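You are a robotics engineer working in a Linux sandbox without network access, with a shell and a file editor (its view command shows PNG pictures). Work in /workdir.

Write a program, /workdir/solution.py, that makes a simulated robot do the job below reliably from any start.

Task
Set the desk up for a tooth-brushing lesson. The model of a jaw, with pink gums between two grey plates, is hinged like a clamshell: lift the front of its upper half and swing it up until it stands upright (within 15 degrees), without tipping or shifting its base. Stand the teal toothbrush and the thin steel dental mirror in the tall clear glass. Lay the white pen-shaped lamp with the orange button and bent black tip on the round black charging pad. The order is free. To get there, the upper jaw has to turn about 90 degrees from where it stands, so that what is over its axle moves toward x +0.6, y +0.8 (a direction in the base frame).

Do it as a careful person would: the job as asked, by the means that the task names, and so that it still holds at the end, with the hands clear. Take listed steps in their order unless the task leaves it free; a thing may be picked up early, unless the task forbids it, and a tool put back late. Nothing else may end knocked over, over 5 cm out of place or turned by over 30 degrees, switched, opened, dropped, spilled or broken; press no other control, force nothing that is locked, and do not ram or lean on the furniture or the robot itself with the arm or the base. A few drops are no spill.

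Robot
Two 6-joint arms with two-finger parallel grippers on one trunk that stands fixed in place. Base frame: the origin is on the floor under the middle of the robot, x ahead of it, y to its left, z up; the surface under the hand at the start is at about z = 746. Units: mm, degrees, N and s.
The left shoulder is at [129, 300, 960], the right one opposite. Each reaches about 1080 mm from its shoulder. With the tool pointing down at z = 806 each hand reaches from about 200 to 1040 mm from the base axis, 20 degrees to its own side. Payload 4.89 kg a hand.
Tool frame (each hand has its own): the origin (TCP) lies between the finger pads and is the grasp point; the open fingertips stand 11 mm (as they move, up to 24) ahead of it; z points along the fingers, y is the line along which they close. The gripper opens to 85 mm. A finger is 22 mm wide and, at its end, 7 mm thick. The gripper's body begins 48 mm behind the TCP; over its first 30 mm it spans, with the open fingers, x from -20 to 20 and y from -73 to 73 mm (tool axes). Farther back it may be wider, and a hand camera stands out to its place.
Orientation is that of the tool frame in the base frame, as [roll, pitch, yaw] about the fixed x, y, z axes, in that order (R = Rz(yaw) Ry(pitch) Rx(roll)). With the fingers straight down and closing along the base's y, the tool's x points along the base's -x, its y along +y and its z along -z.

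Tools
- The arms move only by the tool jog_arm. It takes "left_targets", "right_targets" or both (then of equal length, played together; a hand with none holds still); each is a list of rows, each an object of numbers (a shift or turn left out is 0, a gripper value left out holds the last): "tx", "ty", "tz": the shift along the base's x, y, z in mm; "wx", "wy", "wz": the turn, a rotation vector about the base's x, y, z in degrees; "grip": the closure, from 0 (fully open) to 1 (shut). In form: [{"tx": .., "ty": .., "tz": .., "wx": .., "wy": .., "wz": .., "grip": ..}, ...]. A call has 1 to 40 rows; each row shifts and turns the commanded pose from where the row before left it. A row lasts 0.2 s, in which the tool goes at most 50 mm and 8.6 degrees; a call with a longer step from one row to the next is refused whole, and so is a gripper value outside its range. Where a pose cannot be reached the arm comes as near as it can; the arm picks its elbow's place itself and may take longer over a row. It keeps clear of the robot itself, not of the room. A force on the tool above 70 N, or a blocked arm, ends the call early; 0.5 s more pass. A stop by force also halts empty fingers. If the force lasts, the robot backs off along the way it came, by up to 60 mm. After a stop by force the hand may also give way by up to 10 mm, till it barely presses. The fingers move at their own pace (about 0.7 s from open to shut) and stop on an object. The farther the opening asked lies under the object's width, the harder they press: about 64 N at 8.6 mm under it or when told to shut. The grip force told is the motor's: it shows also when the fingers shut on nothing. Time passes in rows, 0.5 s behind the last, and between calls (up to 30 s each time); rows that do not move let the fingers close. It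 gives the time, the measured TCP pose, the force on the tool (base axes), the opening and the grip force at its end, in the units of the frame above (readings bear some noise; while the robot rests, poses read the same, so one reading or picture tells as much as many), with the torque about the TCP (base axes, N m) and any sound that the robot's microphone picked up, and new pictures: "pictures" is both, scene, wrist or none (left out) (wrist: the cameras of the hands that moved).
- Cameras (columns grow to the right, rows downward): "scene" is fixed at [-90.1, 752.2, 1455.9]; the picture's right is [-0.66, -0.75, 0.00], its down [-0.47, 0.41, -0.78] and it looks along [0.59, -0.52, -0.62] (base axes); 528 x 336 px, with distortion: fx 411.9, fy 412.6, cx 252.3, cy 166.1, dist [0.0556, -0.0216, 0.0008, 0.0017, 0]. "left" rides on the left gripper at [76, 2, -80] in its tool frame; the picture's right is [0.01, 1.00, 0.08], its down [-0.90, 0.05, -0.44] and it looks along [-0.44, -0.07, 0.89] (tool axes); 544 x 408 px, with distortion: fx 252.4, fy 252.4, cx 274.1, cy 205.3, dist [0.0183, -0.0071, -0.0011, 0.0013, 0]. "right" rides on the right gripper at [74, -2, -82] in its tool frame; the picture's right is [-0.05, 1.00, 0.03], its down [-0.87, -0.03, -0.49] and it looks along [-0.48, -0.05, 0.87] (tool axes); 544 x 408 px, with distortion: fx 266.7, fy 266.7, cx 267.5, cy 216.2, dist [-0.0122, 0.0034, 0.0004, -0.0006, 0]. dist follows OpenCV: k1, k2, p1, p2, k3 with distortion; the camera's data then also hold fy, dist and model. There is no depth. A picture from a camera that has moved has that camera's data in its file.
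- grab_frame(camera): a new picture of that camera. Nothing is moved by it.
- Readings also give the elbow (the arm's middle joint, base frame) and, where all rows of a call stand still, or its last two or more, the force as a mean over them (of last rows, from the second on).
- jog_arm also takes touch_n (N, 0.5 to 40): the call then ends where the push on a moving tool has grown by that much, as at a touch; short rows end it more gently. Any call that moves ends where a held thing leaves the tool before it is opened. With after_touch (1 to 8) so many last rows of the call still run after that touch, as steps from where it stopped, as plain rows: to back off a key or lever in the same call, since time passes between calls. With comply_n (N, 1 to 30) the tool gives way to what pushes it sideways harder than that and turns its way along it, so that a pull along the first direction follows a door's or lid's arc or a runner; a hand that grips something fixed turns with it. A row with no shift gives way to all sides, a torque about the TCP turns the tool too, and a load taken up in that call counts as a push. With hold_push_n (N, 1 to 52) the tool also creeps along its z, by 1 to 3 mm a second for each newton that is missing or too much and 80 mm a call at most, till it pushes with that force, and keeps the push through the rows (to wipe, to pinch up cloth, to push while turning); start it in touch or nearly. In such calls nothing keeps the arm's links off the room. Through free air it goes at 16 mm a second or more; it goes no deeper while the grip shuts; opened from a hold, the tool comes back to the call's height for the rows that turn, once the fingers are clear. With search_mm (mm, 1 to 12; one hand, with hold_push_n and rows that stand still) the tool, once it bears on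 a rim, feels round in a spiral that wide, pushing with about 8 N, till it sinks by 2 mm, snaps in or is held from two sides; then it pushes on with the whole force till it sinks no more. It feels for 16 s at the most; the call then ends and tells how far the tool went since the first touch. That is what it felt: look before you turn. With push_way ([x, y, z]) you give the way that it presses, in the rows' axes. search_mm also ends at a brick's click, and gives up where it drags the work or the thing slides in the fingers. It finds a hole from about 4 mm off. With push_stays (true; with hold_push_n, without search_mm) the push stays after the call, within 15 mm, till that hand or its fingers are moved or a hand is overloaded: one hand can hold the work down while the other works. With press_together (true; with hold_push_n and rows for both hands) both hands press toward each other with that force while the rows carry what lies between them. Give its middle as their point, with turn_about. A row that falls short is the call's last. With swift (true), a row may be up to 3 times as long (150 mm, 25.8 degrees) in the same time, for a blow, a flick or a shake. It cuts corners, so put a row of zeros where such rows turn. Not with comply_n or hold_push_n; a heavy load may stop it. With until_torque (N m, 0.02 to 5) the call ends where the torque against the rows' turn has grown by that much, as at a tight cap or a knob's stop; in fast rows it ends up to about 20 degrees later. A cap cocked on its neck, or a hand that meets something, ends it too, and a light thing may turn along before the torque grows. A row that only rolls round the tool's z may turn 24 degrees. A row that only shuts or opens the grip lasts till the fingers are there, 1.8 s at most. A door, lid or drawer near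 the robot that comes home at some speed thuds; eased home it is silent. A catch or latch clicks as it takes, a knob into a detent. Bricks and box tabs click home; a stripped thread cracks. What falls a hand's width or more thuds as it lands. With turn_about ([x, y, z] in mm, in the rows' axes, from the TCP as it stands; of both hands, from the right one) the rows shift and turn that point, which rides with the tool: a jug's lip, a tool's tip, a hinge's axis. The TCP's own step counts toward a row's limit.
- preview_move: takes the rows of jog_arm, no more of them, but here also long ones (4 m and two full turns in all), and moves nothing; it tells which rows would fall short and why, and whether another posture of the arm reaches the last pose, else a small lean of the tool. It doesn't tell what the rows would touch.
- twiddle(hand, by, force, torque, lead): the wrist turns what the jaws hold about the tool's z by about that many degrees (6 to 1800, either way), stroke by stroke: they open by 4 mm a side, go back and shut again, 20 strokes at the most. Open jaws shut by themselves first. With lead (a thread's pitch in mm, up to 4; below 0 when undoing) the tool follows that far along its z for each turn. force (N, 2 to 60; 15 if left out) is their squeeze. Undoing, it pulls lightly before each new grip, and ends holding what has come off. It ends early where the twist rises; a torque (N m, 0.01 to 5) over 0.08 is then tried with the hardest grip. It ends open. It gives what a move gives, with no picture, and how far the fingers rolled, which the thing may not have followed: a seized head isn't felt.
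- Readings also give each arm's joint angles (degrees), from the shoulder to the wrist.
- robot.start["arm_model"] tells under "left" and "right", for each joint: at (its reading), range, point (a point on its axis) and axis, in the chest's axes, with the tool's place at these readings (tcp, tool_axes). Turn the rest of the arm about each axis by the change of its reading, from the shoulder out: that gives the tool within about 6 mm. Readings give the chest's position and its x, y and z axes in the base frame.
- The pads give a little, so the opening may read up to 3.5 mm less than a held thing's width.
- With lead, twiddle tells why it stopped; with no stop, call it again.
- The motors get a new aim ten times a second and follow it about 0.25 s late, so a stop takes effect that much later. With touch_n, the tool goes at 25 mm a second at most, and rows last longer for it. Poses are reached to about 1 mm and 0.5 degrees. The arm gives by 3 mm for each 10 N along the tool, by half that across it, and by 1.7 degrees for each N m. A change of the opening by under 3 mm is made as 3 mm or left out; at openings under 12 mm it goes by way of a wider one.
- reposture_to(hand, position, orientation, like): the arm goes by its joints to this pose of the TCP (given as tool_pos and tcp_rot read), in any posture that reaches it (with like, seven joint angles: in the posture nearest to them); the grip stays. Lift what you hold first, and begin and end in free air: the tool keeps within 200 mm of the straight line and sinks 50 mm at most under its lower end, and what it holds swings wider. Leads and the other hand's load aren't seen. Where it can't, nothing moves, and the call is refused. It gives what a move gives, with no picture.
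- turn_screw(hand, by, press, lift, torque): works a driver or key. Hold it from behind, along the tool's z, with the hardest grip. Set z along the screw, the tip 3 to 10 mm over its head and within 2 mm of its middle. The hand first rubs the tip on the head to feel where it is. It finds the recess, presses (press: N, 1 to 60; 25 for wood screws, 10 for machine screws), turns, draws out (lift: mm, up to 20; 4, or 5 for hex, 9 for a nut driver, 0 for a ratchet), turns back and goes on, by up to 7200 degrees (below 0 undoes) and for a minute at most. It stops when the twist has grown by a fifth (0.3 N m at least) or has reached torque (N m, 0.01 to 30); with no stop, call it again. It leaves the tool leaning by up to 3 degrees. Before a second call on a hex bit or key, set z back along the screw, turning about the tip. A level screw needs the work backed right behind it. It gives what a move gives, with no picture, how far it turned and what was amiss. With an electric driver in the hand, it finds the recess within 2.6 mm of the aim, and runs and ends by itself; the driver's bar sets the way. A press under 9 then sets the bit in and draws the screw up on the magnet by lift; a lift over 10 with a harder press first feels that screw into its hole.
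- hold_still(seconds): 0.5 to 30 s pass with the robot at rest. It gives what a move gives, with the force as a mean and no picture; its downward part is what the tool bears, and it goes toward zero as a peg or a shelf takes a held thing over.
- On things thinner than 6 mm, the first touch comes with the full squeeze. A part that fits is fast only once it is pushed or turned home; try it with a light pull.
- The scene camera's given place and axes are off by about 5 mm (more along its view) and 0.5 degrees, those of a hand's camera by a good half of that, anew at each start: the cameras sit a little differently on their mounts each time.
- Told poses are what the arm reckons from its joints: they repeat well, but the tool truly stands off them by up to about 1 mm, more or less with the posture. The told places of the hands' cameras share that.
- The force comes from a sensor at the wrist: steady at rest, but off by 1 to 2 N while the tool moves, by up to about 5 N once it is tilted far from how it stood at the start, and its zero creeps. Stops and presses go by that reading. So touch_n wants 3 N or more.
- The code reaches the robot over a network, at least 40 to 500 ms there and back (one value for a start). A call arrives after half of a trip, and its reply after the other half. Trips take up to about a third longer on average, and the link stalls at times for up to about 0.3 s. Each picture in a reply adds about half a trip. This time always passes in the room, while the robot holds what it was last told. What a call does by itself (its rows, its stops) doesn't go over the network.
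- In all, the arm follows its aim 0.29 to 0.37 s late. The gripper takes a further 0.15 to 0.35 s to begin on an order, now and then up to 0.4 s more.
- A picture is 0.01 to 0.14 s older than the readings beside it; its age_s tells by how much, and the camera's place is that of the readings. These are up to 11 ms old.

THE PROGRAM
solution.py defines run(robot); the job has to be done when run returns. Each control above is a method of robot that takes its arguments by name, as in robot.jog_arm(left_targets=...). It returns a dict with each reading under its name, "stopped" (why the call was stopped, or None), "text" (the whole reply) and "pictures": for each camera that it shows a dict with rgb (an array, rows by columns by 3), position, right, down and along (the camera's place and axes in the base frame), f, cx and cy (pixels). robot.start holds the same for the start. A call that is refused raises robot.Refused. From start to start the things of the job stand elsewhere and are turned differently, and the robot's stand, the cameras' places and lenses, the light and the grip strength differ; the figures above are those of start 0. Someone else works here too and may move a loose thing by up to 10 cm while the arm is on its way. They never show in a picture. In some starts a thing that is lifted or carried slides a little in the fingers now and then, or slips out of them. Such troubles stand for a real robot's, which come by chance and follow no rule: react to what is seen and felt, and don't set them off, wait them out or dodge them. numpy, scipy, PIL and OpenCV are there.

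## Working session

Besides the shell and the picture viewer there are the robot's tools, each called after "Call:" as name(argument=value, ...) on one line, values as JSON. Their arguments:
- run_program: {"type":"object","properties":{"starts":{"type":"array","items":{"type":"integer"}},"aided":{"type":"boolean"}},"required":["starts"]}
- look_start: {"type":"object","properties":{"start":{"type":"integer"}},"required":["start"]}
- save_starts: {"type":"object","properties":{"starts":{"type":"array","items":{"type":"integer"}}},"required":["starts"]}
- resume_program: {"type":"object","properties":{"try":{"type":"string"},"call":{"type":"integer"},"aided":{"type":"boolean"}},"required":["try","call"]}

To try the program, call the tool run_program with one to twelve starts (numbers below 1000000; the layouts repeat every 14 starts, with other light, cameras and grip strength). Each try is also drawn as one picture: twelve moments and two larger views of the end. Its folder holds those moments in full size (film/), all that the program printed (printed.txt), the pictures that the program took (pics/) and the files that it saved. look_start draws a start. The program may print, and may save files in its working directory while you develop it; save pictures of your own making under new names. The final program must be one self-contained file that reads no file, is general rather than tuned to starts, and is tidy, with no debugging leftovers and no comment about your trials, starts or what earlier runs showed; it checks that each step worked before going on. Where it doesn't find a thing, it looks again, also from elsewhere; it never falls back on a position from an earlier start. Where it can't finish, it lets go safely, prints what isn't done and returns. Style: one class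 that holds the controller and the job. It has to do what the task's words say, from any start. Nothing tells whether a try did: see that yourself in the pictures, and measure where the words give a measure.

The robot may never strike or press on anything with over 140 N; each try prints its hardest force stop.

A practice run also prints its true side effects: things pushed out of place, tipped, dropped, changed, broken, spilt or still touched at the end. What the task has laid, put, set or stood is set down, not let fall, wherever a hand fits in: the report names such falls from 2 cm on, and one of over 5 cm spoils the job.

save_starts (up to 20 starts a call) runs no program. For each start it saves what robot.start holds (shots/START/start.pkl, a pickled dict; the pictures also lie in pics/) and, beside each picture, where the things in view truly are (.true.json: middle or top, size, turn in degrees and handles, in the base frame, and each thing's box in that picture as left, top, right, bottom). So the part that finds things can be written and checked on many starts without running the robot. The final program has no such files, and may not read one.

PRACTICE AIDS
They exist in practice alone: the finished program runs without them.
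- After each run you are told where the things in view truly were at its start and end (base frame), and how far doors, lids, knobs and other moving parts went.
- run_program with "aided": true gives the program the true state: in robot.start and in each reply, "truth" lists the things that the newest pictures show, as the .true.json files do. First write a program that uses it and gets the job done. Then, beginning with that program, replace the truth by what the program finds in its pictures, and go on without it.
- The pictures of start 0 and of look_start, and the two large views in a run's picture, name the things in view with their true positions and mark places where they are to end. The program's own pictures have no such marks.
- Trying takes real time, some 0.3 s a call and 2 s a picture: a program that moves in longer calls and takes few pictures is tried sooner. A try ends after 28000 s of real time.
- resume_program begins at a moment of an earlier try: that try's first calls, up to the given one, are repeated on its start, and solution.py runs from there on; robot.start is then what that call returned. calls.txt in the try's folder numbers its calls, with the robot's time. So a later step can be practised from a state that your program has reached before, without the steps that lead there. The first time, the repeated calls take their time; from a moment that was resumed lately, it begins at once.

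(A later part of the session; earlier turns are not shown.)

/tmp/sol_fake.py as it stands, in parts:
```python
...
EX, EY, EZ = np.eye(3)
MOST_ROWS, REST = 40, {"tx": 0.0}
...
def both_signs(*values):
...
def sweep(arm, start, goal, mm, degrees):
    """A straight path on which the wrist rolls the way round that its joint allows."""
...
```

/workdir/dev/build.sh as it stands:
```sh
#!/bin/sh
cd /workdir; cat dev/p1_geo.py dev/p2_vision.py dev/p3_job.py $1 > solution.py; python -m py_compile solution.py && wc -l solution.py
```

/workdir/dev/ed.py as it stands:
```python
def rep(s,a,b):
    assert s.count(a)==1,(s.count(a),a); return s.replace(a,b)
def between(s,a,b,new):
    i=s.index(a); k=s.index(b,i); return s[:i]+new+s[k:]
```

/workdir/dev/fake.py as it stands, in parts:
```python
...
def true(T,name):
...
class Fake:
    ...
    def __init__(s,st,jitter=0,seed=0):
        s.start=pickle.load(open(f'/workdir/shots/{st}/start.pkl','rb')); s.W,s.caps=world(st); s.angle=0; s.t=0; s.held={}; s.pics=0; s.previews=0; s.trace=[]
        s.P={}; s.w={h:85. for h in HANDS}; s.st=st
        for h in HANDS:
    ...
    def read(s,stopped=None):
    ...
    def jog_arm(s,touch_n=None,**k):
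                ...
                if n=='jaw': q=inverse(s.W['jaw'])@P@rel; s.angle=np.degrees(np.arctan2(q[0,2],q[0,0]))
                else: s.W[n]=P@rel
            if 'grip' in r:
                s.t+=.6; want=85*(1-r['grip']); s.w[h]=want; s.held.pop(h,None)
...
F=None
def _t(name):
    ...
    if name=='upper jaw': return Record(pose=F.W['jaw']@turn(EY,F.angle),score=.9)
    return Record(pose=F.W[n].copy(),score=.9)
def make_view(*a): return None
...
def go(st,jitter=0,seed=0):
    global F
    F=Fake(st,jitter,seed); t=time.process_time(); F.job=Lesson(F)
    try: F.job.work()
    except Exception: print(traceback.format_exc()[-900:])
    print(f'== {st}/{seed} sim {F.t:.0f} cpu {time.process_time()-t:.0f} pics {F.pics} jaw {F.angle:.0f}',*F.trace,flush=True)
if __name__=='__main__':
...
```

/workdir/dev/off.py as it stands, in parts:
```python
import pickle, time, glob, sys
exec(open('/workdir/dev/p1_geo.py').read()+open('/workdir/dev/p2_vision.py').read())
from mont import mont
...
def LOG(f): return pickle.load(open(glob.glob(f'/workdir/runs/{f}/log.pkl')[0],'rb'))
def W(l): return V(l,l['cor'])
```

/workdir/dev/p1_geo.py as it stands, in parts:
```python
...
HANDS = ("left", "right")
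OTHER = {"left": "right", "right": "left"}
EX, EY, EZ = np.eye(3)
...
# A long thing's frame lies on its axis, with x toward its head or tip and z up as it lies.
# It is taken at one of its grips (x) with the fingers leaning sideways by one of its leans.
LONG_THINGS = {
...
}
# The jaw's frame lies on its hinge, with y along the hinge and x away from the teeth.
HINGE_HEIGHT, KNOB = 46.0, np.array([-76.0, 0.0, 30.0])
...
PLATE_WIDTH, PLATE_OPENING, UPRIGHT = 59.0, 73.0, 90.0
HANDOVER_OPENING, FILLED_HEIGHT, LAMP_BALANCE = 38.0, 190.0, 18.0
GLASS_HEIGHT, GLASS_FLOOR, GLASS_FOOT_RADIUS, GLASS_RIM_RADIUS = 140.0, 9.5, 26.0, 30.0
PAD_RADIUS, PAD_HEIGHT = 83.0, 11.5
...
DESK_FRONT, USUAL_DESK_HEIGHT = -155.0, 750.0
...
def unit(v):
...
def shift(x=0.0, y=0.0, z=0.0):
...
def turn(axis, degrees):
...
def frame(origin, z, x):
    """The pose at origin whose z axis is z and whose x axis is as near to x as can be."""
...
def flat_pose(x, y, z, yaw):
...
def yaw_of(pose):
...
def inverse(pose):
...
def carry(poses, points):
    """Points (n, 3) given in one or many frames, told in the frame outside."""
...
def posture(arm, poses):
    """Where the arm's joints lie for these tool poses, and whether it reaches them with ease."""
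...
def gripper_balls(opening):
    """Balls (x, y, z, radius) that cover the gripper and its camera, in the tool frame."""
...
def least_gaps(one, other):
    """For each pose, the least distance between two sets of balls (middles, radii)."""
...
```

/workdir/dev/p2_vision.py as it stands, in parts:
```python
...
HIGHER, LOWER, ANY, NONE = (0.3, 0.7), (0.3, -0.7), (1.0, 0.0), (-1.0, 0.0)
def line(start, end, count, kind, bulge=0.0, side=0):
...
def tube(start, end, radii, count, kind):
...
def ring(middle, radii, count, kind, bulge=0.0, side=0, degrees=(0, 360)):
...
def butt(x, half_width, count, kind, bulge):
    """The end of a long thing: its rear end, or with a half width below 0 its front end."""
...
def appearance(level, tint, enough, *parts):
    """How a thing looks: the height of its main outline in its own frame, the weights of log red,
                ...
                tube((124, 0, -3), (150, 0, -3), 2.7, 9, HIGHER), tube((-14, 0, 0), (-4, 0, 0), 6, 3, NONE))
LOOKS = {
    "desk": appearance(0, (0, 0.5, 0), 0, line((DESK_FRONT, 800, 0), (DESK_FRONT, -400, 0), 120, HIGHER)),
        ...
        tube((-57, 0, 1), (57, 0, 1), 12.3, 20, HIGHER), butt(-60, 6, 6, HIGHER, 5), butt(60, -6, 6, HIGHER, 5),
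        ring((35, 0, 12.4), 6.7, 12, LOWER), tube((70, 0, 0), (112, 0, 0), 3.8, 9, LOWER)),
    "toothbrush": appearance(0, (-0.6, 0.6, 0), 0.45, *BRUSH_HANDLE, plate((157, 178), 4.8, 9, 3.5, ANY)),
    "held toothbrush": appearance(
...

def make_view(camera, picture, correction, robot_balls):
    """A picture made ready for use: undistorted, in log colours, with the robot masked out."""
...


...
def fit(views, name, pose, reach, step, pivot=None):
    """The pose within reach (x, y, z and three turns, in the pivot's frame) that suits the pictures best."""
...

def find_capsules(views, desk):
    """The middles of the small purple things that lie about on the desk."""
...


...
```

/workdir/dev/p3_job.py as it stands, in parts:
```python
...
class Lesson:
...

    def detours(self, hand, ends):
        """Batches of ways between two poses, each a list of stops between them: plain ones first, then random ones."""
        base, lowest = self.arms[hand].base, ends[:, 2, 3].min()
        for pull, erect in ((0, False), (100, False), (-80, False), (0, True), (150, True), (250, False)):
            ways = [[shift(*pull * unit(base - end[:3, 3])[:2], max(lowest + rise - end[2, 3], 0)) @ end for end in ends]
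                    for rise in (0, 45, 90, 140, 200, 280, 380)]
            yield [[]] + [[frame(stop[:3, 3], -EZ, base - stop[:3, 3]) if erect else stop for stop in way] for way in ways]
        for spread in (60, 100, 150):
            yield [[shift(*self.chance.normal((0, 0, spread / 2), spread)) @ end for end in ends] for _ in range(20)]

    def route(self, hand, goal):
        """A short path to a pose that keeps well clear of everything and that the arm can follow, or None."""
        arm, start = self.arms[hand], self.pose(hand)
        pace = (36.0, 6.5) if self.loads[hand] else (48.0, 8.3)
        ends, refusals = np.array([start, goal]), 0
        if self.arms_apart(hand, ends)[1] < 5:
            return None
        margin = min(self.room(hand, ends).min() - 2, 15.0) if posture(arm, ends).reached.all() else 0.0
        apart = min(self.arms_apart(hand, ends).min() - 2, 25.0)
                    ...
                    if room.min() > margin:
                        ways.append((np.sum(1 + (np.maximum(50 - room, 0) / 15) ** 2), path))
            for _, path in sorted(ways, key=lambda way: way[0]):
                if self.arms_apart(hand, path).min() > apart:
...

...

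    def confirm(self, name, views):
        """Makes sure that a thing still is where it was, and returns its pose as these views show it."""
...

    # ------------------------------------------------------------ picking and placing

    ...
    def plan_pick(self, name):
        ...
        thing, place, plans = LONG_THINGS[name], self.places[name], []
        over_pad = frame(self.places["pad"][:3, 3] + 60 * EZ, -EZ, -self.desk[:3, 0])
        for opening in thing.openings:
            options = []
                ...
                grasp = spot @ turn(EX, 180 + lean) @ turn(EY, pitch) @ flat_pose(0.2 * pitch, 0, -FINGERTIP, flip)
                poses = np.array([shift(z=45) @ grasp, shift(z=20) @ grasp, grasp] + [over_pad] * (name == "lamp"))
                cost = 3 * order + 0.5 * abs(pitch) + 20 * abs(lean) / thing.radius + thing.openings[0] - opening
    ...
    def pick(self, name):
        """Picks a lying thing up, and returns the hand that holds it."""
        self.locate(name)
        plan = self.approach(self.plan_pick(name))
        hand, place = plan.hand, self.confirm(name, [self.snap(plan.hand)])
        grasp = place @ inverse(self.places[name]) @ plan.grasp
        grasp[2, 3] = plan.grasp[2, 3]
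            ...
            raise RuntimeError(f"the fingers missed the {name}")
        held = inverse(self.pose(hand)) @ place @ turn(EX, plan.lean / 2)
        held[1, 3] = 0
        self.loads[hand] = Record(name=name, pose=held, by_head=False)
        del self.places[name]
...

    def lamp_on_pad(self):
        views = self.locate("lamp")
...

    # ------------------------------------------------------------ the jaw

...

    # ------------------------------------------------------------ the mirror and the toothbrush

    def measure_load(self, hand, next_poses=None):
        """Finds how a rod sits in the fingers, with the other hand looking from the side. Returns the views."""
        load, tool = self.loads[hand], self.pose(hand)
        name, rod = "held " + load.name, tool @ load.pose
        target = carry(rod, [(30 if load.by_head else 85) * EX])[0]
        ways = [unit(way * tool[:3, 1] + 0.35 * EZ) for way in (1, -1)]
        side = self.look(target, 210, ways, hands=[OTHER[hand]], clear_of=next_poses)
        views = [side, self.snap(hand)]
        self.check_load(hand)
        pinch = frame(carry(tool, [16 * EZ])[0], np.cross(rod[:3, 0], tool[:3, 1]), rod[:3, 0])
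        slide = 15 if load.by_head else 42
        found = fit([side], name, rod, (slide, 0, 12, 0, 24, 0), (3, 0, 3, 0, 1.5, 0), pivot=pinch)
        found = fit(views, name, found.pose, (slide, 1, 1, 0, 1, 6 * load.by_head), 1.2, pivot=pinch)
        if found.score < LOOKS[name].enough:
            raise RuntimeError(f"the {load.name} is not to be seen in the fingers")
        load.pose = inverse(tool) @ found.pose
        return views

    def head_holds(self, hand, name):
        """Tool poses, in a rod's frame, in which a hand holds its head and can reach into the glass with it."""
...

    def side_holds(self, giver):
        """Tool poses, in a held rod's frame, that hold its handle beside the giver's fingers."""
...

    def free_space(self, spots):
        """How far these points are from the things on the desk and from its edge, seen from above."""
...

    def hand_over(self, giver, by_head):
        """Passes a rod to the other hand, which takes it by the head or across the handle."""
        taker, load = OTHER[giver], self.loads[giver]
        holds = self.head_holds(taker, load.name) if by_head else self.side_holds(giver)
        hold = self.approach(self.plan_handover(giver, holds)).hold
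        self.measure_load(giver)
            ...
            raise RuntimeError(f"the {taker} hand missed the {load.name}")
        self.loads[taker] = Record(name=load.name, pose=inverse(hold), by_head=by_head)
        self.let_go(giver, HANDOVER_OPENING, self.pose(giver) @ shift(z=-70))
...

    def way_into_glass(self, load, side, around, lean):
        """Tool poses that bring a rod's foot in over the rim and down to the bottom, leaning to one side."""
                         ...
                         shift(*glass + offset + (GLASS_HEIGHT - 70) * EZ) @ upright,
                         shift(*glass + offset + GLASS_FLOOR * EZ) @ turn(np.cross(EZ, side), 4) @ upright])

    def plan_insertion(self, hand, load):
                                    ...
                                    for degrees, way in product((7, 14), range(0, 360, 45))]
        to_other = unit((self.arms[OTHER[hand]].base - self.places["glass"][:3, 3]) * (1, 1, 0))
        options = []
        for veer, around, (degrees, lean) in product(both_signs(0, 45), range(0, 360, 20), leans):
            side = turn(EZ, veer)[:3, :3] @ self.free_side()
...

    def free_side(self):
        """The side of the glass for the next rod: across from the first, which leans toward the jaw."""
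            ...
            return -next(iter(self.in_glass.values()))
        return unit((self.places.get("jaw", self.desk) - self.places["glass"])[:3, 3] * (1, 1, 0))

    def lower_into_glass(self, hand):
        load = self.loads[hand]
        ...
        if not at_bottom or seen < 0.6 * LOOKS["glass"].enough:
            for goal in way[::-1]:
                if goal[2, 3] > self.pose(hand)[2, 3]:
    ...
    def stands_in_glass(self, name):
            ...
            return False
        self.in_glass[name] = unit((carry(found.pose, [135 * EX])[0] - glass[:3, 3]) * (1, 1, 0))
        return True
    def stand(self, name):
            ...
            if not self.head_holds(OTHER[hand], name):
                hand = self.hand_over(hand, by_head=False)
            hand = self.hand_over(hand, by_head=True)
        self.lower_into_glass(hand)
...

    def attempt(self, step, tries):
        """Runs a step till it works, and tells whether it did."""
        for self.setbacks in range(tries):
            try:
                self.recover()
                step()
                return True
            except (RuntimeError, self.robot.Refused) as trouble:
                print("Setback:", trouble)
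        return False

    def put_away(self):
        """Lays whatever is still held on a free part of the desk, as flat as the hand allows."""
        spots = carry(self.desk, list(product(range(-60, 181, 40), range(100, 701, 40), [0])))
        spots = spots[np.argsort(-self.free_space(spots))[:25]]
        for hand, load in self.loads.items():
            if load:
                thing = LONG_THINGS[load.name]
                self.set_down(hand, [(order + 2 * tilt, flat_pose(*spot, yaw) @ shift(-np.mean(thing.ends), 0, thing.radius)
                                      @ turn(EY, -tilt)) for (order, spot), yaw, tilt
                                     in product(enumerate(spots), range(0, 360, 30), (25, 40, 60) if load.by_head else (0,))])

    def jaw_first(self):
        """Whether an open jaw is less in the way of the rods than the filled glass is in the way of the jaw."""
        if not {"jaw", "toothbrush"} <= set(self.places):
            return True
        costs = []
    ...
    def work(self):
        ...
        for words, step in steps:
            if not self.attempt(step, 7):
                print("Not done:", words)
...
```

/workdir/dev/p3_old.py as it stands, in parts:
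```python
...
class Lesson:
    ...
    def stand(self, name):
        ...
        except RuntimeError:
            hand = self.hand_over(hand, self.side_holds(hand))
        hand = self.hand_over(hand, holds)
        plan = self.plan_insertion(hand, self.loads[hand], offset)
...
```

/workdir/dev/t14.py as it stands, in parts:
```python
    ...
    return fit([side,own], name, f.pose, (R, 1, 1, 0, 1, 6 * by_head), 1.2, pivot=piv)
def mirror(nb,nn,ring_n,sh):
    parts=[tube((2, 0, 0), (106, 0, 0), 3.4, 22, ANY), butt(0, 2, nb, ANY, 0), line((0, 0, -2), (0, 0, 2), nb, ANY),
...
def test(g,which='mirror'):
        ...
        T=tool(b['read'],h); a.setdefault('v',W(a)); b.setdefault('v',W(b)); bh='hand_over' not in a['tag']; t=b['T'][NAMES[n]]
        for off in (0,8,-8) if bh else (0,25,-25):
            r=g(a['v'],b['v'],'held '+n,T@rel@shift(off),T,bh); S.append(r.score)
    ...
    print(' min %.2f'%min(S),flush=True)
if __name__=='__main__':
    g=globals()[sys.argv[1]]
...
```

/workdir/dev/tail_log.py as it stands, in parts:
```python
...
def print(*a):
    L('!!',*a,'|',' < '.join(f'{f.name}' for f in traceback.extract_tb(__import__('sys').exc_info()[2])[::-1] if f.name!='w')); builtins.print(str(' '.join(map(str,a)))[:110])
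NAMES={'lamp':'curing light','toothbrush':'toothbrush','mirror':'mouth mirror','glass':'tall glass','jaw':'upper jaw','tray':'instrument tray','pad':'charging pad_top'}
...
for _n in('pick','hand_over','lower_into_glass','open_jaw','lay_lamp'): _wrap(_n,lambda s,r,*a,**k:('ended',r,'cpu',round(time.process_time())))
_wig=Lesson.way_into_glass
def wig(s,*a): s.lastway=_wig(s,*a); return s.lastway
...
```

```bash
cd /workdir/dev; export OMP_NUM_THREADS=1; cp p3_job.py p3_010.py; python - <<'EOF'
from ed import *
s=open('p3_job.py').read()
# route: keep loads low and over the desk
s=rep(s,'''                        ways.append((np.sum(1 + (np.maximum(50 - room, 0) / 15) ** 2), path))
''','''                        tightness = (np.maximum(50 - room, 0) / 15) ** 2
                        ways.append((np.sum(1 + tightness + self.exposure(hand, path[1:])), path))
''')
s=rep(s,'''    def route(self, hand, goal):''','''    def exposure(self, hand, poses):
        """For each pose, what it costs that a held thing would fall far, or off the desk, if it slipped."""
        x, _, height = carry(inverse(self.desk), poses[:, :3, 3]).T
        return bool(self.loads[hand]) * (height / 50 + np.clip((DESK_FRONT + 80 - x) / 20, 0, 6))

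    def route(self, hand, goal):''')
s=between(s,'''    def confirm(self, name, views):''','''    # ------------------------------------------------------------ picking''','''    def confirm(self, name, views, look=None):
        """Makes sure that a thing still is where it was, and returns its pose as these views show it."""
        found = settle(views, look or name, self.places[name])
        if found.score < 0.85 * LOOKS[look or name].enough:
            raise RuntimeError(f"the {name} is no longer where it was")
        return found.pose

''')
s=rep(s,'''        over_pad = frame(self.places["pad"][:3, 3] + 60 * EZ, -EZ, -self.desk[:3, 0])
''','''        onward = [self.over_pad()] if name == "lamp" else []
''')
s=rep(s,'''grasp] + [over_pad] * (name == "lamp"))''','''grasp, *onward])''')
s=rep(s,'''        self.locate(name)
        plan = self.approach(self.plan_pick(name))
        hand, place = plan.hand, self.confirm(name, [self.snap(plan.hand)])
''','''        views = self.locate(name)
        roll = lamp_roll(views, self.places[name]) if name == "lamp" else 0
        plan = self.approach(self.plan_pick(name))
        hand, place = plan.hand, self.confirm(name, [self.snap(plan.hand)], "held lamp" if roll else name)
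''')
s=rep(s,"place @ turn(EX, plan.lean / 2)","place @ turn(EX, roll + plan.lean / 2)")
s=rep(s,"Record(name=name, pose=held, by_head=False)","Record(name=name, pose=held, as_taken=held, by_head=False)")
lamp=s[s.index("    def lamp_on_pad(self):"):s.index("    # ------------------------------------------------------------ the jaw")]
s=rep(s,lamp,'')
s=rep(s,'''    # ------------------------------------------------------------ the mirror and the toothbrush
''','''    # ------------------------------------------------------------ handing over
''')
s=between(s,'''    def measure_load(self''','''    def head_holds(self''','''    def measure_load(self, hand, next_poses=None):
        """Finds how a long thing sits in the fingers, with the other hand looking from the side."""
        load, tool = self.loads[hand], self.pose(hand)
        name, rod = "held " + load.name, tool @ load.as_taken
        target = carry(rod, [30 * EX if load.by_head else LOOKS[name].middle])[0]
        ways = [unit(way * tool[:3, 1] + 0.35 * EZ) for way in (1, -1)]
        side = self.look(target, 210, ways, hands=[OTHER[hand]], clear_of=next_poses)
        views = [side, self.snap(hand)]
        self.check_load(hand)
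        pinch = frame(carry(tool, [16 * EZ])[0], np.cross(rod[:3, 0], tool[:3, 1]), rod[:3, 0])
        slide, skew = (11, 6) if load.by_head else (30, 0)
        found = fit([side], name, rod, (0, 0, 12, 0, 24, 0), (0, 0, 2, 0, 1, 0), pivot=pinch)
        found = fit(views, name, found.pose, (slide, 1, 1, 0, 1, skew), 1.2, pivot=pinch)
        if found.score < LOOKS[name].enough:
            raise RuntimeError(f"the {load.name} is not to be seen in the fingers")
        load.pose = inverse(tool) @ found.pose

''')
head=s[s.index("    def head_holds(self"):s.index("    def side_holds(self")]
s=rep(s,head,'')
s=between(s,'''    def side_holds(self''','''    def free_space(self''','''    def side_holds(self, giver, sides=(0, 90, 180, 270)):
        """Tool poses, in a held thing's frame, that take it across, clear of the giver's gripper.
        They come from the given sides: 0 is from below, 180 from above."""
        load, holds = self.loads[giver], []
        middles, radii = np.hsplit(gripper_balls(HANDOVER_OPENING), [3])
        for side, flip in product(sides, (0, 180)):
            poses = np.array([shift(along) @ turn(EX, side) @ flat_pose(0, 0, -12, flip)
                              for along in LONG_THINGS[load.name].side_grips])
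            gaps = least_gaps((carry(load.pose @ poses, middles), radii[:, 0]), (middles[None], radii[:, 0]))
            holds += list(poses[gaps > 14][:1])
        return holds

''')
s=rep(s,'''    def hand_over(self, giver, by_head):
        """Passes a rod to the other hand, which takes it by the head or across the handle."""
        taker, load = OTHER[giver], self.loads[giver]
        holds = self.head_holds(taker, load.name) if by_head else self.side_holds(giver)
''','''    def hand_over(self, giver, holds, by_head=False):
        """Passes a long thing to the other hand, which takes one of these holds. Returns that hand."""
        taker, load = OTHER[giver], self.loads[giver]
''')
s=rep(s,"pose=inverse(hold), by_head=by_head)","pose=inverse(hold), as_taken=inverse(hold), by_head=by_head)")
s=rep(s,'''    def way_into_glass(self''','''    # ------------------------------------------------------------ the lamp

    def over_pad(self):
        return frame(self.places["pad"][:3, 3] + 60 * EZ, -EZ, -self.desk[:3, 0])

    def lamp_on_pad(self):
        views = self.locate("lamp")
        if settle(views, "pad", self.places["pad"]).score < LOOKS["pad"].enough:
            self.locate("pad")
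        offset = carry(self.places["lamp"], [LAMP_BALANCE * EX])[0] - self.places["pad"][:3, 3]
        return np.linalg.norm(offset[:2]) < 30 and lamp_roll(views, self.places["lamp"]) == 0

    def lay_lamp(self):
        """Lays the lamp on the pad. If it has rolled over, a hand first takes it from the button's side."""
        hand = self.holder_of("lamp") or self.pick("lamp")
        if self.loads[hand].pose[2, 2] > -0.5:
            if not posture(self.arms[OTHER[hand]], self.over_pad()[None]).reached[0]:
                hand = self.hand_over(hand, self.side_holds(hand, (0, 90, 270)))
            hand = self.hand_over(hand, self.side_holds(hand, (180,)))
        now = yaw_of(self.pose(hand) @ self.loads[hand].pose)
        on_pad = shift(-LAMP_BALANCE, 0, PAD_HEIGHT + LONG_THINGS["lamp"].axis_height)
        self.set_down(hand, [(0.1 * abs(spin), flat_pose(*self.places["pad"][:3, 3], now + spin) @ on_pad)
                             for spin in range(-180, 180, 15)])
        if not self.lamp_on_pad():
            raise RuntimeError("the lamp does not lie on the pad with its button up")

    def keep_lamp(self):
        if self.holder_of("lamp") or not self.lamp_on_pad():
            self.lay_lamp()

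    # ------------------------------------------------------------ the mirror and the toothbrush

'''+head+'''    def way_into_glass(self''')
s=rep(s,"turn(np.cross(EZ, side), 4)","turn(np.cross(EZ, side), 2)")
s=rep(s,'''        to_other = unit((self.arms[OTHER[hand]].base - self.places["glass"][:3, 3]) * (1, 1, 0))
        options = []
''','''        to_other, options = unit(self.from_glass(self.arms[OTHER[hand]].base)), []
''')
s=rep(s,'''    def free_side(self):''','''    def from_glass(self, point):
        """The level way from the glass to a point."""
        return (point - self.places["glass"][:3, 3]) * (1, 1, 0)

    def free_side(self):''')
s=rep(s,'''unit((self.places.get("jaw", self.desk) - self.places["glass"])[:3, 3] * (1, 1, 0))''','''unit(self.from_glass(self.places.get("jaw", self.desk)[:3, 3]))''')
s=rep(s,'''unit((carry(found.pose, [135 * EX])[0] - glass[:3, 3]) * (1, 1, 0))''','''unit(self.from_glass(carry(found.pose, [135 * EX])[0]))''')
s=between(s,'''    def lower_into_glass(self''','''            for goal in way[::-1]:''','''    def glass_views(self):
        """New pictures by both hands as they stand, but only those that show the glass in its place."""
        return [view for view in map(self.snap, HANDS)
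                if settle([view], "glass", self.places["glass"]).score > 0.7 * LOOKS["glass"].enough]

    def hover_over_glass(self, hand):
        """Shows an upright rod to the other hand, brings its foot over the glass, and returns the plan."""
        load, plans = self.loads[hand], self.plan_insertion(hand, self.loads[hand])
        to_other = self.from_glass(self.arms[OTHER[hand]].base)
        nearer = shift(*max(np.linalg.norm(to_other) - SIGHT_RANGE, 0) * (unit(to_other) + 0.15 * EZ))
        for plan in plans:
            plan.poses[0] = nearer @ plan.poses[0]
        plan = self.approach(plans)
        self.measure_load(hand, plan.poses)
        self.approach([Record(hand=hand, poses=self.way_into_glass(load, plan.side, plan.around, plan.lean))])
        self.places["glass"] = shift(*self.confirm("glass", self.glass_views())[:2, 3], self.desk[2, 3])
        plan.poses = self.way_into_glass(load, plan.side, plan.around, plan.lean)
        self.move(hand, plan.poses[0])
        return plan

    def lower_into_glass(self, hand):
        load, plan = self.loads[hand], self.hover_over_glass(hand)
        way = plan.poses
        touched = any(self.feel(hand, goal, 4.0, 4.0) for goal in (way[1], way[2], shift(z=10) @ way[3])) \\
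            or self.feel(hand, shift(z=-22) @ way[3])
        self.check_load(hand)
        if not (touched and self.pose(hand)[2, 3] < way[3, 2, 3] + 12 and self.glass_views()):
''')
s=rep(s,'''hand = self.hand_over(hand, by_head=False)
            hand = self.hand_over(hand, by_head=True)''','''hand = self.hand_over(hand, self.side_holds(hand))
            hand = self.hand_over(hand, self.head_holds(OTHER[hand], name), by_head=True)''')
s=between(s,'''    def attempt(self''','''    def put_away''','''    def attempt(self, step, tries):
        """Runs a step till it works, and tells whether it did. setbacks counts how often the last trouble came."""
        troubles, self.setbacks = [], 0
        while len(troubles) < tries:
            try:
                self.recover()
                step()
                return True
            except (RuntimeError, self.robot.Refused) as trouble:
                print("Setback:", trouble)
                troubles.append(str(trouble))
                self.setbacks = troubles.count(troubles[-1])
        return False

''')
s=rep(s,"self.attempt(step, 7)","self.attempt(step, 10)")
open('p3_job.py','w').write(s)

s=open('p1_geo.py').read()
s=between(s,'''# It is taken at one''','''# The jaw's frame''','''# It is picked up at one of its grips (x) with the fingers leaning sideways by one of its leans,
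# and taken from the other hand at one of its side grips or by the head. The best come first.
LONG_THINGS = {
    "lamp": Record(
        ends=(-65, 137), radius=12.0, axis_height=11.0, openings=(42, 34), widths=(19, 32),
        grips=(5, -8, 13, -20, -35, -50, 54), leans=(0, 8, 16, 24), side_grips=(5, 12, -10, -25, -38, -50, 55)),
    "toothbrush": Record(
        ends=(0, 180), radius=6.0, axis_height=5.5, openings=(28, 21), widths=(4, 18),
        grips=(80, 65, 95, 50, 35, 108, 20), leans=(0, 4, 8), side_grips=(80, 65, 95, 50, 105, 38, 26, 15),
        head_depth=24.0, head_rolls=(0, 180), foot_offset=8.0),
    "mirror": Record(
        ends=(0, 150), radius=3.5, axis_height=3.5, openings=(20, 14), widths=(1.5, 12),
        grips=(58, 72, 45, 86, 32, 18), leans=(0, 3), side_grips=(70, 80, 60, 90, 50, 98, 38, 26, 14),
        head_depth=14.0, head_rolls=(90, 270), foot_offset=10.0),
}
''')
s=rep(s,'TRUNK = ','HANDOVER_OPENING, SIGHT_RANGE = 38.0, 1150.0\nTRUNK = ')
s=rep(s,'HANDOVER_OPENING, FILLED_HEIGHT, LAMP_BALANCE = 38.0, 190.0, 18.0','FILLED_HEIGHT, LAMP_BALANCE = 190.0, 18.0')
open('p1_geo.py','w').write(s)

s=open('p2_vision.py').read()
s=rep(s,'''        ring((35, 0, 12.4), 6.7, 12, LOWER), tube((70, 0, 0), (112, 0, 0), 3.8, 9, LOWER)),
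''','''        LAMP_BUTTON, LAMP_TIP),
    "held lamp": appearance(
        0, (-0.2, 0, 0.7), 0.3,
        tube((-57, 0, 0), (57, 0, 0), 11.8, 20, ANY), butt(-60, 6, 6, ANY, 5), butt(60, -6, 6, ANY, 5), LAMP_TIP,
        *(line((x, 0, -6), (x, 0, 6), 6, ANY) for x in (-65, 65))),
    "lamp's top": appearance(0, (-0.2, 0, 0.7), 0, LAMP_BUTTON, tube((123, -4, 0), (132, -14, 0), 3.9, 4, LOWER)),
''')
s=rep(s,'LOOKS = {','''LAMP_BUTTON, LAMP_TIP = ring((35, 0, 12.4), 6.7, 12, LOWER), tube((70, 0, 0), (112, 0, 0), 3.8, 9, LOWER)
LOOKS = {''')
s=rep(s,'def find_capsules','''def lamp_roll(views, pose):
    """By how many degrees the lamp has rolled from lying with its button up."""
    return max((0, 90, 180, 270),
               key=lambda roll: fit(views, "lamp's top", pose @ turn(EX, roll), (2, 2, 2, 0, 0, 0), 1.0).score)


def find_capsules''')
open('p2_vision.py','w').write(s)
s=open('fake.py').read()
s=rep(s,'def make_view','''def lamp_roll(*a): return int(round(np.degrees(np.arctan2(F.W['lamp'][2,1],F.W['lamp'][2,2]))/90))%4*90
def make_view''')
s=rep(s,"    return Record(pose=F.W[n].copy(),score=.9)","    if n=='lamp' and not F.held: return Record(pose=flat_pose(*F.W[n][:3,3],yaw_of(F.W[n])),score=.9)\n    return Record(pose=F.W[n].copy(),score=.9)")
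s=rep(s,"F.job=Lesson(F)\n    try","F.job=Lesson(F); F.W['lamp']=F.W['lamp']@turn(EX,int(__import__('os').environ.get('ROLL',0)))\n    try")
s=rep(s,"                else: s.W[n]=P@rel\n","                else:\n                    s.W[n]=P@rel; q=carry(inverse(s.W['pad'])@s.W[n],[np.mean(LONG_THINGS[n].ends)*EX])[0]; e=s.ext.setdefault(n[0],[999,0]); e[:]=int(min(e[0],q[0])),int(max(e[1],q[2]))\n")
s=rep(s,"s.trace=[]\n","s.trace=[]; s.ext={}\n")
s=rep(s,"*F.trace,flush","*F.trace,*[f'{k}{v[0]},{v[1]}' for k,v in F.ext.items()],flush")
open('fake.py','w').write(s)
s=open('t14.py').read()
s=rep(s,'def mirror(','''def new3(side,own,name,rod,T,by_head):
    piv=frame(carry(T,[16*EZ])[0],np.cross(rod[:3,0],T[:3,1]),rod[:3,0])
    slide, skew = (11, 6) if by_head else (30, 0)
    f=fit([side], name, rod, (0, 0, 12, 0, 24, 0), (0, 0, 2, 0, 1, 0), pivot=piv)
    return fit([side,own], name, f.pose, (slide, 1, 1, 0, 1, skew), 1.2, pivot=piv)
def mirror(''')
s=s[:s.index("if __name__")].replace("(0,8,-8) if bh else (0,25,-25)","(0,3,-3) if bh else (0,20,-20)")
open('t14.py','w').write(s)
EOF
rm /tmp/held.pkl; (python fake.py 0 0 1 2 3 4 5 6 7 8 9 10 11 12 13 > /tmp/a.txt &
python - <<'EOF'
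from t14 import *
test(new3); test(new3,'toothbrush')
for f in ('010_start31','010_start32','010_start34'):
    L=LOG(f); idx=[i for i,l in enumerate(L) if 'lamp' in l['tag'] and l['tag'].endswith('inspect')][::2]
    for i in idx:
        vs=[W(L[i]),W(L[i+1])]; p=settle(vs,'lamp',true(L[i]['T'],'lamp')).pose
        print(f,i,[round(fit(vs, "lamp's top", p @ turn(EX, roll), (2, 2, 2, 0, 0, 0), 1.0).score*100) for roll in (0,90,180,270)],end=' ')
    print([round(100*settle([W(l)],'held lamp',l['places']['lamp']).score) for l in L if l['tag']=='lay_lamp/pick'])
EOF
for r in 90 180 270; do ROLL=$r python fake.py 0 0 3 4 8; done; python fake.py 2 4; python fake.py 4 4; wait) 2>&1 | cut -c1-250; cat /tmp/a.txt
```

```text
   0 ax [ 3.4  3.5  3.6  5.8 13.1 14.7 35.1] mean 2.1 lat [4.2 6.6 7. ]   1 ax [12.5 21.5 26.  26.1 34.7 39.5 43.6] mean 4.5 lat [2.8 4.7 6.2] min 0.23
   0 ax [1.8 1.8 1.9 1.9 1.9 2.  2. ] mean 0.9 lat [4.  4.  4.1]   1 ax [4.  4.9 4.9 5.  6.2 6.3 6.4] mean 1.7 lat [3.5 3.6 3.8] min 0.43
010_start31 9 [88, 48, 8, 38] 010_start31 12 [90, 40, 7, 18] 010_start31 14 [88, 47, 12, 37] 010_start31 17 [1, 42, 20, 61] 010_start31 20 [3, 41, 17, 71] 010_start31 51 [6, 37, 15, 71] [16, 62, 63]
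010_start32 9 [90, 50, 10, 26] 010_start32 12 [93, 56, 5, 25] 010_start32 71 [94, 50, 8, 27] [80]
010_start34 9 [82, 47, 11, 29] 010_start34 12 [90, 39, 18, 21] 010_start34 14 [75, 47, 9, 29] 010_start34 17 [93, 51, 14, 41] 010_start34 48 [89, 57, 13, 44] [18, 76]
== 0/0 sim 413 cpu 16 pics 51 jaw 90 R:lamp@5/0 L:lamp@-50/45 L:jaw/44 L:mirr@58/0 R:mirr@160/45 L:toot@80/0 R:toot@180/30 l-17,212 m-45,243 t-79,269
== 3/0 sim 443 cpu 17 pics 51 jaw 90 R:lamp@5/0 L:lamp@-50/45 L:jaw/48 L:mirr@58/0 R:mirr@160/45 L:toot@80/0 R:toot@180/45 l-136,214 m-53,243 t-82,258
Setback: there is no room or reach for the hand
Setback: there is no room or reach for the hand
Setback: there is no room or reach for the hand
Setback: there is no room or reach for the hand
Setback: there is no room or reach for the hand
Setback: there is no room or reach for the hand
Setback: there is no room or reach for the hand
Setback: there is no room or reach for the hand
Setback: there is no room or reach for the hand
Setback: there is no room or reach for the hand
Not done: laying the lamp on its pad
Setback: there is no room or reach for the hand
Setback: there is no room or reach for the hand
Setback: there is no room or reach for the hand
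Setback: there is no room or reach for the hand
Setback: there is no room or reach for the hand
Setback: there is no room or reach for the hand
Setback: there is no room or reach for the hand
Setback: there is no room or reach for the hand
Setback: there is no room or reach for the hand
Setback: there is no room or reach for the hand
Setback: there is no room or reach for the hand
Setback: there is no room or reach for the hand
Setback: there is no room or reach for the hand
Not done: standing the mirror in the glass
Setback: there is no room or reach for the hand
Setback: there is no room or reach for the hand
Setback: there is no room or reach for the hand
Setback: there is no room or reach for the hand
Setback: there is no room or reach for the hand
Setback: there is no room or reach for the hand
Setback: there is no room or reach for the hand
Setback: there is no room or reach for the hand
Setback: there is no room or reach for the hand
Setback: there is no room or reach for the hand
Setback: there is no room or reach for the hand
Setback: there is no room or reach for the hand
Setback: there is no room or reach for the hand
Not done: standing the toothbrush in the glass
Setback: there is no room or reach for the hand
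Setback: there is no room or reach for the hand
Setback: there is no room or reach for the hand
Setback: there is no room or reach for the hand
Setback: there is no room or reach for the hand
Setback: there is no room or reach for the hand
Setback: there is no room or reach for the hand
Setback: there is no room or reach for the hand
Setback: there is no room or reach for the hand
Setback: there is no room or reach for the hand
Setback: there is no room or reach for the hand
Setback: there is no room or reach for the hand
Setback: there is no room or reach for the hand
Not done: leaving the lamp on its pad
Setback: there is no room or reach for the hand
Setback: there is no room or reach for the hand
Setback: there is no room or reach for the hand
== 4/0 sim 763 cpu 49 pics 101 jaw 90 R:lamp@5/0 L:lamp@-50/60 R:jaw/0 R:jaw/1 l-831,383
== 8/0 sim 441 cpu 15 pics 51 jaw 90 R:lamp@5/0 L:lamp@-50/45 L:jaw/52 L:mirr@58/0 R:mirr@160/45 L:toot@80/0 R:toot@180/45 l-84,275 m-21,242 t-79,258
== 0/0 sim 416 cpu 16 pics 51 jaw 90 R:lamp@5/0 L:lamp@-38/100 L:jaw/44 L:mirr@58/0 R:mirr@160/45 L:toot@80/0 R:toot@180/30 l8,340 m-45,243 t-79,270
== 3/0 sim 427 cpu 17 pics 51 jaw 90 R:lamp@5/0 L:lamp@-38/100 L:jaw/48 L:mirr@58/0 R:mirr@160/45 L:toot@80/0 R:toot@180/45 l-136,260 m-53,269 t-82,258
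== 4/0 sim 533 cpu 18 pics 57 jaw 90 R:lamp@5/0 L:lamp@-50/60 R:lamp@5/30 R:jaw/44 R:mirr@25/30 L:mirr@70/45 R:mirr@159/25 R:toot@80/0 L:toot@26/60 R:toot@179/48 l-239,402 m-200,277 t-140,292
== 8/0 sim 440 cpu 15 pics 51 jaw 90 R:lamp@5/0 L:lamp@-38/100 L:jaw/52 L:mirr@58/0 R:mirr@160/45 L:toot@80/0 R:toot@180/45 l-151,336 m-21,243 t-79,257
== 0/0 sim 405 cpu 15 pics 51 jaw 90 R:lamp@5/0 L:lamp@-50/60 L:jaw/44 L:mirr@58/0 R:mirr@160/45 L:toot@80/0 R:toot@180/30 l17,130 m-45,243 t-79,270
== 3/0 sim 419 cpu 16 pics 51 jaw 90 R:lamp@5/0 L:lamp@-50/45 L:jaw/48 L:mirr@58/0 R:mirr@160/45 L:toot@80/0 R:toot@180/45 l-136,199 m-53,243 t-82,258
Setback: there is no room or reach for the hand
Setback: there is no room or reach for the hand
Setback: there is no room or reach for the hand
Setback: there is no room or reach for the hand
Setback: there is no room or reach for the hand
== 4/0 sim 589 cpu 24 pics 67 jaw 90 R:lamp@5/0 L:lamp@-50/60 R:lamp@5/100 R:jaw/44 R:mirr@25/30 L:mirr@70/45 R:mirr@159/25 R:toot@80/0 L:toot@26/60 R:toot@179/48 l-260,260 m-199,277 t-140,292
== 8/0 sim 424 cpu 15 pics 51 jaw 90 R:lamp@5/0 L:lamp@-50/45 L:jaw/52 L:mirr@58/0 R:mirr@160/45 L:toot@80/0 R:toot@180/45 l-84,212 m-21,280 t-79,257
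== 4/2 sim 489 cpu 17 pics 53 jaw 90 jaw+85 R:lamp@5/0 R:jaw/48 R:mirr@49/38 L:mirr@98/45 R:mirr@159/25 R:toot@80/0 L:toot@26/60 R:toot@179/48 l-19,55 m-200,277 t-208,292
== 4/4 sim 494 cpu 16 pics 53 jaw 90 mirror+51 R:lamp@5/0 R:jaw/44 R:mirr@51/30 L:mirr@98/45 R:mirr@159/25 R:toot@80/0 L:toot@26/60 R:toot@179/48 l-19,55 m-200,277 t-208,292
== 0/0 sim 385 cpu 15 pics 49 jaw 90 R:lamp@5/0 L:jaw/44 L:mirr@58/0 R:mirr@160/45 L:toot@80/0 R:toot@180/30 l6,56 m-45,243 t-79,269
== 1/0 sim 400 cpu 16 pics 49 jaw 90 R:lamp@54/0 L:jaw/44 L:mirr@58/0 R:mirr@160/45 L:toot@80/0 R:toot@180/45 l-41,99 m-37,243 t-71,270
== 2/0 sim 377 cpu 16 pics 49 jaw 90 R:lamp@16/12 L:jaw/44 L:mirr@58/0 R:mirr@160/30 L:toot@98/12 R:toot@180/33 l5,55 m-109,242 t-120,330
== 3/0 sim 409 cpu 16 pics 49 jaw 90 R:lamp@5/0 L:jaw/48 L:mirr@58/0 R:mirr@160/45 L:toot@80/0 R:toot@180/45 l-136,56 m-53,243 t-82,258
== 4/0 sim 472 cpu 18 pics 53 jaw 90 R:lamp@5/0 R:jaw/44 R:mirr@25/30 L:mirr@70/45 R:mirr@159/25 R:toot@80/0 L:toot@26/60 R:toot@179/48 l-19,55 m-204,277 t-140,292
== 5/0 sim 385 cpu 15 pics 49 jaw 90 R:lamp@5/0 L:jaw/48 L:mirr@72/0 R:mirr@160/45 L:toot@80/0 R:toot@180/45 l-42,55 m-23,279 t-70,270
== 6/0 sim 446 cpu 16 pics 51 jaw 90 R:lamp@-11/12 R:jaw/24 R:jaw/23 L:mirr@58/0 R:mirr@160/30 L:toot@80/0 R:toot@180/45 l-45,194 m-37,269 t-128,257
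== 7/0 sim 372 cpu 15 pics 49 jaw 90 R:lamp@8/12 R:jaw/36 L:mirr@58/0 R:mirr@160/45 L:toot@80/0 R:toot@180/45 l-1,106 m-47,242 t-124,270
== 8/0 sim 399 cpu 15 pics 49 jaw 90 R:lamp@5/0 L:jaw/52 L:mirr@58/0 R:mirr@160/45 L:toot@80/0 R:toot@180/45 l-84,194 m-21,242 t-79,257
== 9/0 sim 377 cpu 16 pics 49 jaw 90 R:lamp@5/0 L:jaw/44 L:mirr@58/0 R:mirr@160/45 L:toot@80/0 R:toot@180/45 l-82,55 m-45,243 t-72,258
== 10/0 sim 397 cpu 15 pics 49 jaw 90 R:lamp@5/0 R:jaw/48 L:mirr@58/0 R:mirr@160/30 L:toot@80/0 R:toot@180/45 l-51,55 m-35,243 t-85,257
== 11/0 sim 380 cpu 15 pics 49 jaw 90 R:lamp@5/16 L:jaw/44 L:mirr@58/0 R:mirr@160/30 L:toot@80/0 R:toot@180/45 l2,57 m-29,242 t-125,269
== 12/0 sim 394 cpu 14 pics 49 jaw 90 R:lamp@5/0 L:mirr@58/0 R:mirr@160/30 L:toot@80/0 R:toot@180/45 L:jaw/44 l-10,55 m-37,270 t-72,257
== 13/0 sim 416 cpu 15 pics 51 jaw 90 R:lamp@5/0 L:jaw/24 L:jaw/39 L:mirr@58/0 R:mirr@160/45 L:toot@80/0 R:toot@180/45 l-84,56 m-39,243 t-109,258
```

```bash
cd /workdir/dev; export OMP_NUM_THREADS=1; python - <<'EOF'
from ed import *
s=open('p3_job.py').read()
s=between(s,'''        slide, skew = (11, 6)''','''        if found.score < LOOKS[name].enough:
            raise RuntimeError(f"the {load.name} is not to be seen in the f''','''        rough, slide, skew = (0, 11, 6) if load.by_head else (30, 30, 0)
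        found = fit([side], name, rod, (rough, 0, 12, 0, 24, 0), (3, 0, 3, 0, 1.5, 0), pivot=pinch)
        found = fit(views, name, found.pose, (slide, 1, 1, 0, 1, skew), 1.2, pivot=pinch)
''')
s=between(s,'''    def lamp_on_pad(self):''','''        now = yaw_of(''','''    def can_right_lamp(self):
        return all(posture(arm, self.over_pad()[None]).reached[0] for arm in self.arms.values())

    def lamp_on_pad(self):
        views = self.locate("lamp")
        if settle(views, "pad", self.places["pad"]).score < LOOKS["pad"].enough:
            self.locate("pad")
        if lamp_roll(views, self.places["lamp"]) and self.can_right_lamp():
            return False
        offset = carry(self.places["lamp"], [LAMP_BALANCE * EX])[0] - self.places["pad"][:3, 3]
        return np.linalg.norm(offset[:2]) < 30

    def lay_lamp(self):
        """Lays the lamp on the pad. If it has rolled over, the other hand first takes it from the button's side."""
        hand = self.holder_of("lamp") or self.pick("lamp")
        if self.loads[hand].pose[2, 2] > -0.5 and self.can_right_lamp():
            hand = self.hand_over(hand, self.side_holds(hand, [180]))
''')
s=between(s,'''    def detours(self''','''    def exposure(self''','''    def detours(self, hand, ends):
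        """Batches of ways between two poses, each a list of stops: plain ways first, random ones last."""
        base, lowest = self.arms[hand].base, ends[:, 2, 3].min()
        direct = sweep(self.arms[hand], *ends, 30.0, 10.0)
        across = unit(np.cross(EZ, ends[1, :3, 3] - ends[0, :3, 3]))
        batch = [[]] + [[shift(*aside * across) @ direct[len(direct) // 2]]
                        for aside in both_signs(40, 80, 120, 170) if self.loads[hand]]
        for pull, erect in ((0, False), (100, False), (-80, False), (0, True), (150, True), (250, False)):
            for rise in (0, 45, 90, 140, 200, 280, 380):
                stops = [shift(*pull * unit(base - end[:3, 3])[:2], max(lowest + rise - end[2, 3], 0)) @ end
                         for end in ends]
                batch.append([frame(stop[:3, 3], -EZ, base - stop[:3, 3]) if erect else stop for stop in stops])
            yield batch
            batch = []
        for spread in (60, 100, 150):
            yield [[shift(*self.chance.normal((0, 0, spread / 2), spread)) @ end for end in ends] for _ in range(20)]

''')
s=between(s,'''    def put_away(self''','''    def jaw_first''','''    def put_away(self):
        """Lays whatever is still held on a free part of the desk, as flat as the hand allows."""
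        spots = carry(self.desk, list(product(range(-60, 181, 40), range(100, 701, 40), [0])))
        spots = spots[np.argsort(-self.free_space(spots))[:25]]
        for hand in filter(self.loads.get, HANDS):
            if self.setbacks and not self.loads[OTHER[hand]]:
                hand = self.hand_over(hand, self.side_holds(hand))
            thing = LONG_THINGS[self.loads[hand].name]
            lying = shift(-np.mean(thing.ends), 0, thing.radius)
            tilts = (25, 40, 60) if self.loads[hand].by_head else (0,)
            self.set_down(hand, [(order + 2 * tilt + roll, flat_pose(*spot, yaw) @ lying @ turn(EY, -tilt) @ turn(EX, roll))
                                 for order, spot in enumerate(spots)
                                 for yaw, tilt, roll in product(range(0, 360, 30), tilts, range(0, 360, 90))])

''')
open('p3_job.py','w').write(s)
EOF
(python fake.py 0 1 2 4 6 7 8 > /tmp/a.txt & python - <<'EOF'
from why import *
for st in (0,4):
  for name,steps in (('mirror',1),('toothbrush',1),('mirror',2)):
    F,J=setup(st); h=J.pick(name)
    if st==4: h=J.hand_over(h,J.side_holds(h))
    if steps==2: h=J.hand_over(h,J.head_holds(OTHER[h],name),True)
    print(st,name,steps,J.attempt(J.put_away,3),F.trace,carry(inverse(J.desk)@F.W[name],[0*EX,150*EX]).ravel())
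EOF
wait) 2>&1 | uniq -c; cat /tmp/a.txt | uniq -c
```

```text
      1 0 mirror 1 True ['L:mirr@58/0'] [-134.6  147.8    4.5   14.6  132.2    4.5]
      1 0 toothbrush 1 True ['L:toot@80/0'] [-112.9  427.2    6.   -24.7  548.5    6. ]
      1 0 mirror 2 True ['L:mirr@58/0', 'R:mirr@160/45'] [214.6  92.2   1.5  79.4 106.4  64.9]
      1 Setback: there is no room or reach for the hand
      1 4 mirror 1 True ['R:mirr@49/38', 'L:mirr@98/45', 'R:mirr@38/30'] [-10.5 434.3  11.9 130.5 485.7  11.9]
      1 Setback: there is no room or reach for the hand
      1 4 toothbrush 1 True ['R:toot@80/0', 'L:toot@26/60', 'R:toot@80/30'] [  24.6  530.8   11.  -116.4  479.5   11. ]
      1 4 mirror 2 True ['R:mirr@49/38', 'L:mirr@98/45', 'R:mirr@159/25'] [210.5 125.7   1.5  82.7  79.2  64.9]
      1 == 1/0 sim 398 cpu 15 pics 49 jaw 90 R:lamp@54/0 L:jaw/44 L:mirr@58/0 R:mirr@160/45 L:toot@80/0 R:toot@180/45 l-116,55 m-37,243 t-71,270
      1 == 2/0 sim 380 cpu 16 pics 49 jaw 90 R:lamp@16/12 L:jaw/44 L:mirr@58/0 R:mirr@160/30 L:toot@98/12 R:toot@180/33 l5,55 m-109,243 t-120,329
      1 == 4/0 sim 473 cpu 16 pics 53 jaw 90 R:lamp@5/0 R:jaw/44 R:mirr@25/30 L:mirr@70/45 R:mirr@159/25 R:toot@80/0 L:toot@26/60 R:toot@179/48 l-19,55 m-284,277 t-140,292
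      1 == 6/0 sim 445 cpu 15 pics 51 jaw 90 R:lamp@-11/12 R:jaw/24 R:jaw/23 L:mirr@58/0 R:mirr@160/30 L:toot@80/0 R:toot@180/45 l-45,194 m-37,242 t-128,257
      1 == 7/0 sim 372 cpu 14 pics 49 jaw 90 R:lamp@8/12 R:jaw/36 L:mirr@58/0 R:mirr@160/45 L:toot@80/0 R:toot@180/45 l-70,62 m-33,242 t-124,269
      1 == 8/0 sim 397 cpu 14 pics 49 jaw 90 R:lamp@5/0 L:jaw/52 L:mirr@58/0 R:mirr@160/45 L:toot@80/0 R:toot@180/45 l-91,55 m-21,243 t-79,258
```

```bash
cd /workdir/dev; python - <<'EOF'
from ed import *
s=open('tail_log.py').read()
s=rep(s,"_wig=Lesson","_lr=lamp_roll\ndef lamp_roll(*a):\n    r=_lr(*a)\n    if r: L('ROLL',r)\n    return r\n_wig=Lesson")
s=rep(s,"builtins.print(str(' '.join(map(str,a)))[:110])","a[0].startswith('Not') and builtins.print(*a)")
open('tail_log.py','w').write(s)
s+='''

_jog=Spy.jog_arm
def jog_arm(s,**k):
    if not hasattr(s,'rng'):
        s.rng=np.random.default_rng(int(abs(s.start['left_tool_pos'][0])*10)); s.due={'lamp':s.rng.integers(3,14),'mirror':s.rng.integers(3,75),'toothbrush':s.rng.integers(3,75)}
    h='left' if 'left_targets' in k else 'right'; rows=k[h+'_targets']; l=s.job.loads[h]
    if l and l.name in s.due and len(k)==1 and 'grip' not in rows[0]:
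        n=s.due[l.name]
        if n>=len(rows): s.due[l.name]-=len(rows)
        else:
            del s.due[l.name]; extra=[]
            if l.name=='lamp':
                ax=(s.job.pose(h)@l.pose)[:3,0]*s.rng.choice([-1,1])*s.rng.uniform(5,8); extra=[dict(tz=20.)]*4+[dict(wx=ax[0],wy=ax[1])]*4; n=min(n,4) if abs(rows[0].get('tx',0))+abs(rows[0].get('ty',0))<1 else 0
            _jog(s,**{h+'_targets':(rows[:n]+extra)[:38]+[dict(grip=0.45),REST]}); r=dict(_jog(s,**{h+'_targets':[dict(grip=1.0),REST]}))
            L('   !! DROP',l.name,l.by_head,carry(inverse(s.job.desk),[r[h+'_tool_pos']])[0]); r['stopped']='injected: the held thing left the tool'; return r
    return _jog(s,**k)
Spy.jog_arm=jog_arm
'''
open('tail_drop.py','w').write(s)
EOF
./build.sh dev/tail_drop.py
```

```text
1551 solution.py
```

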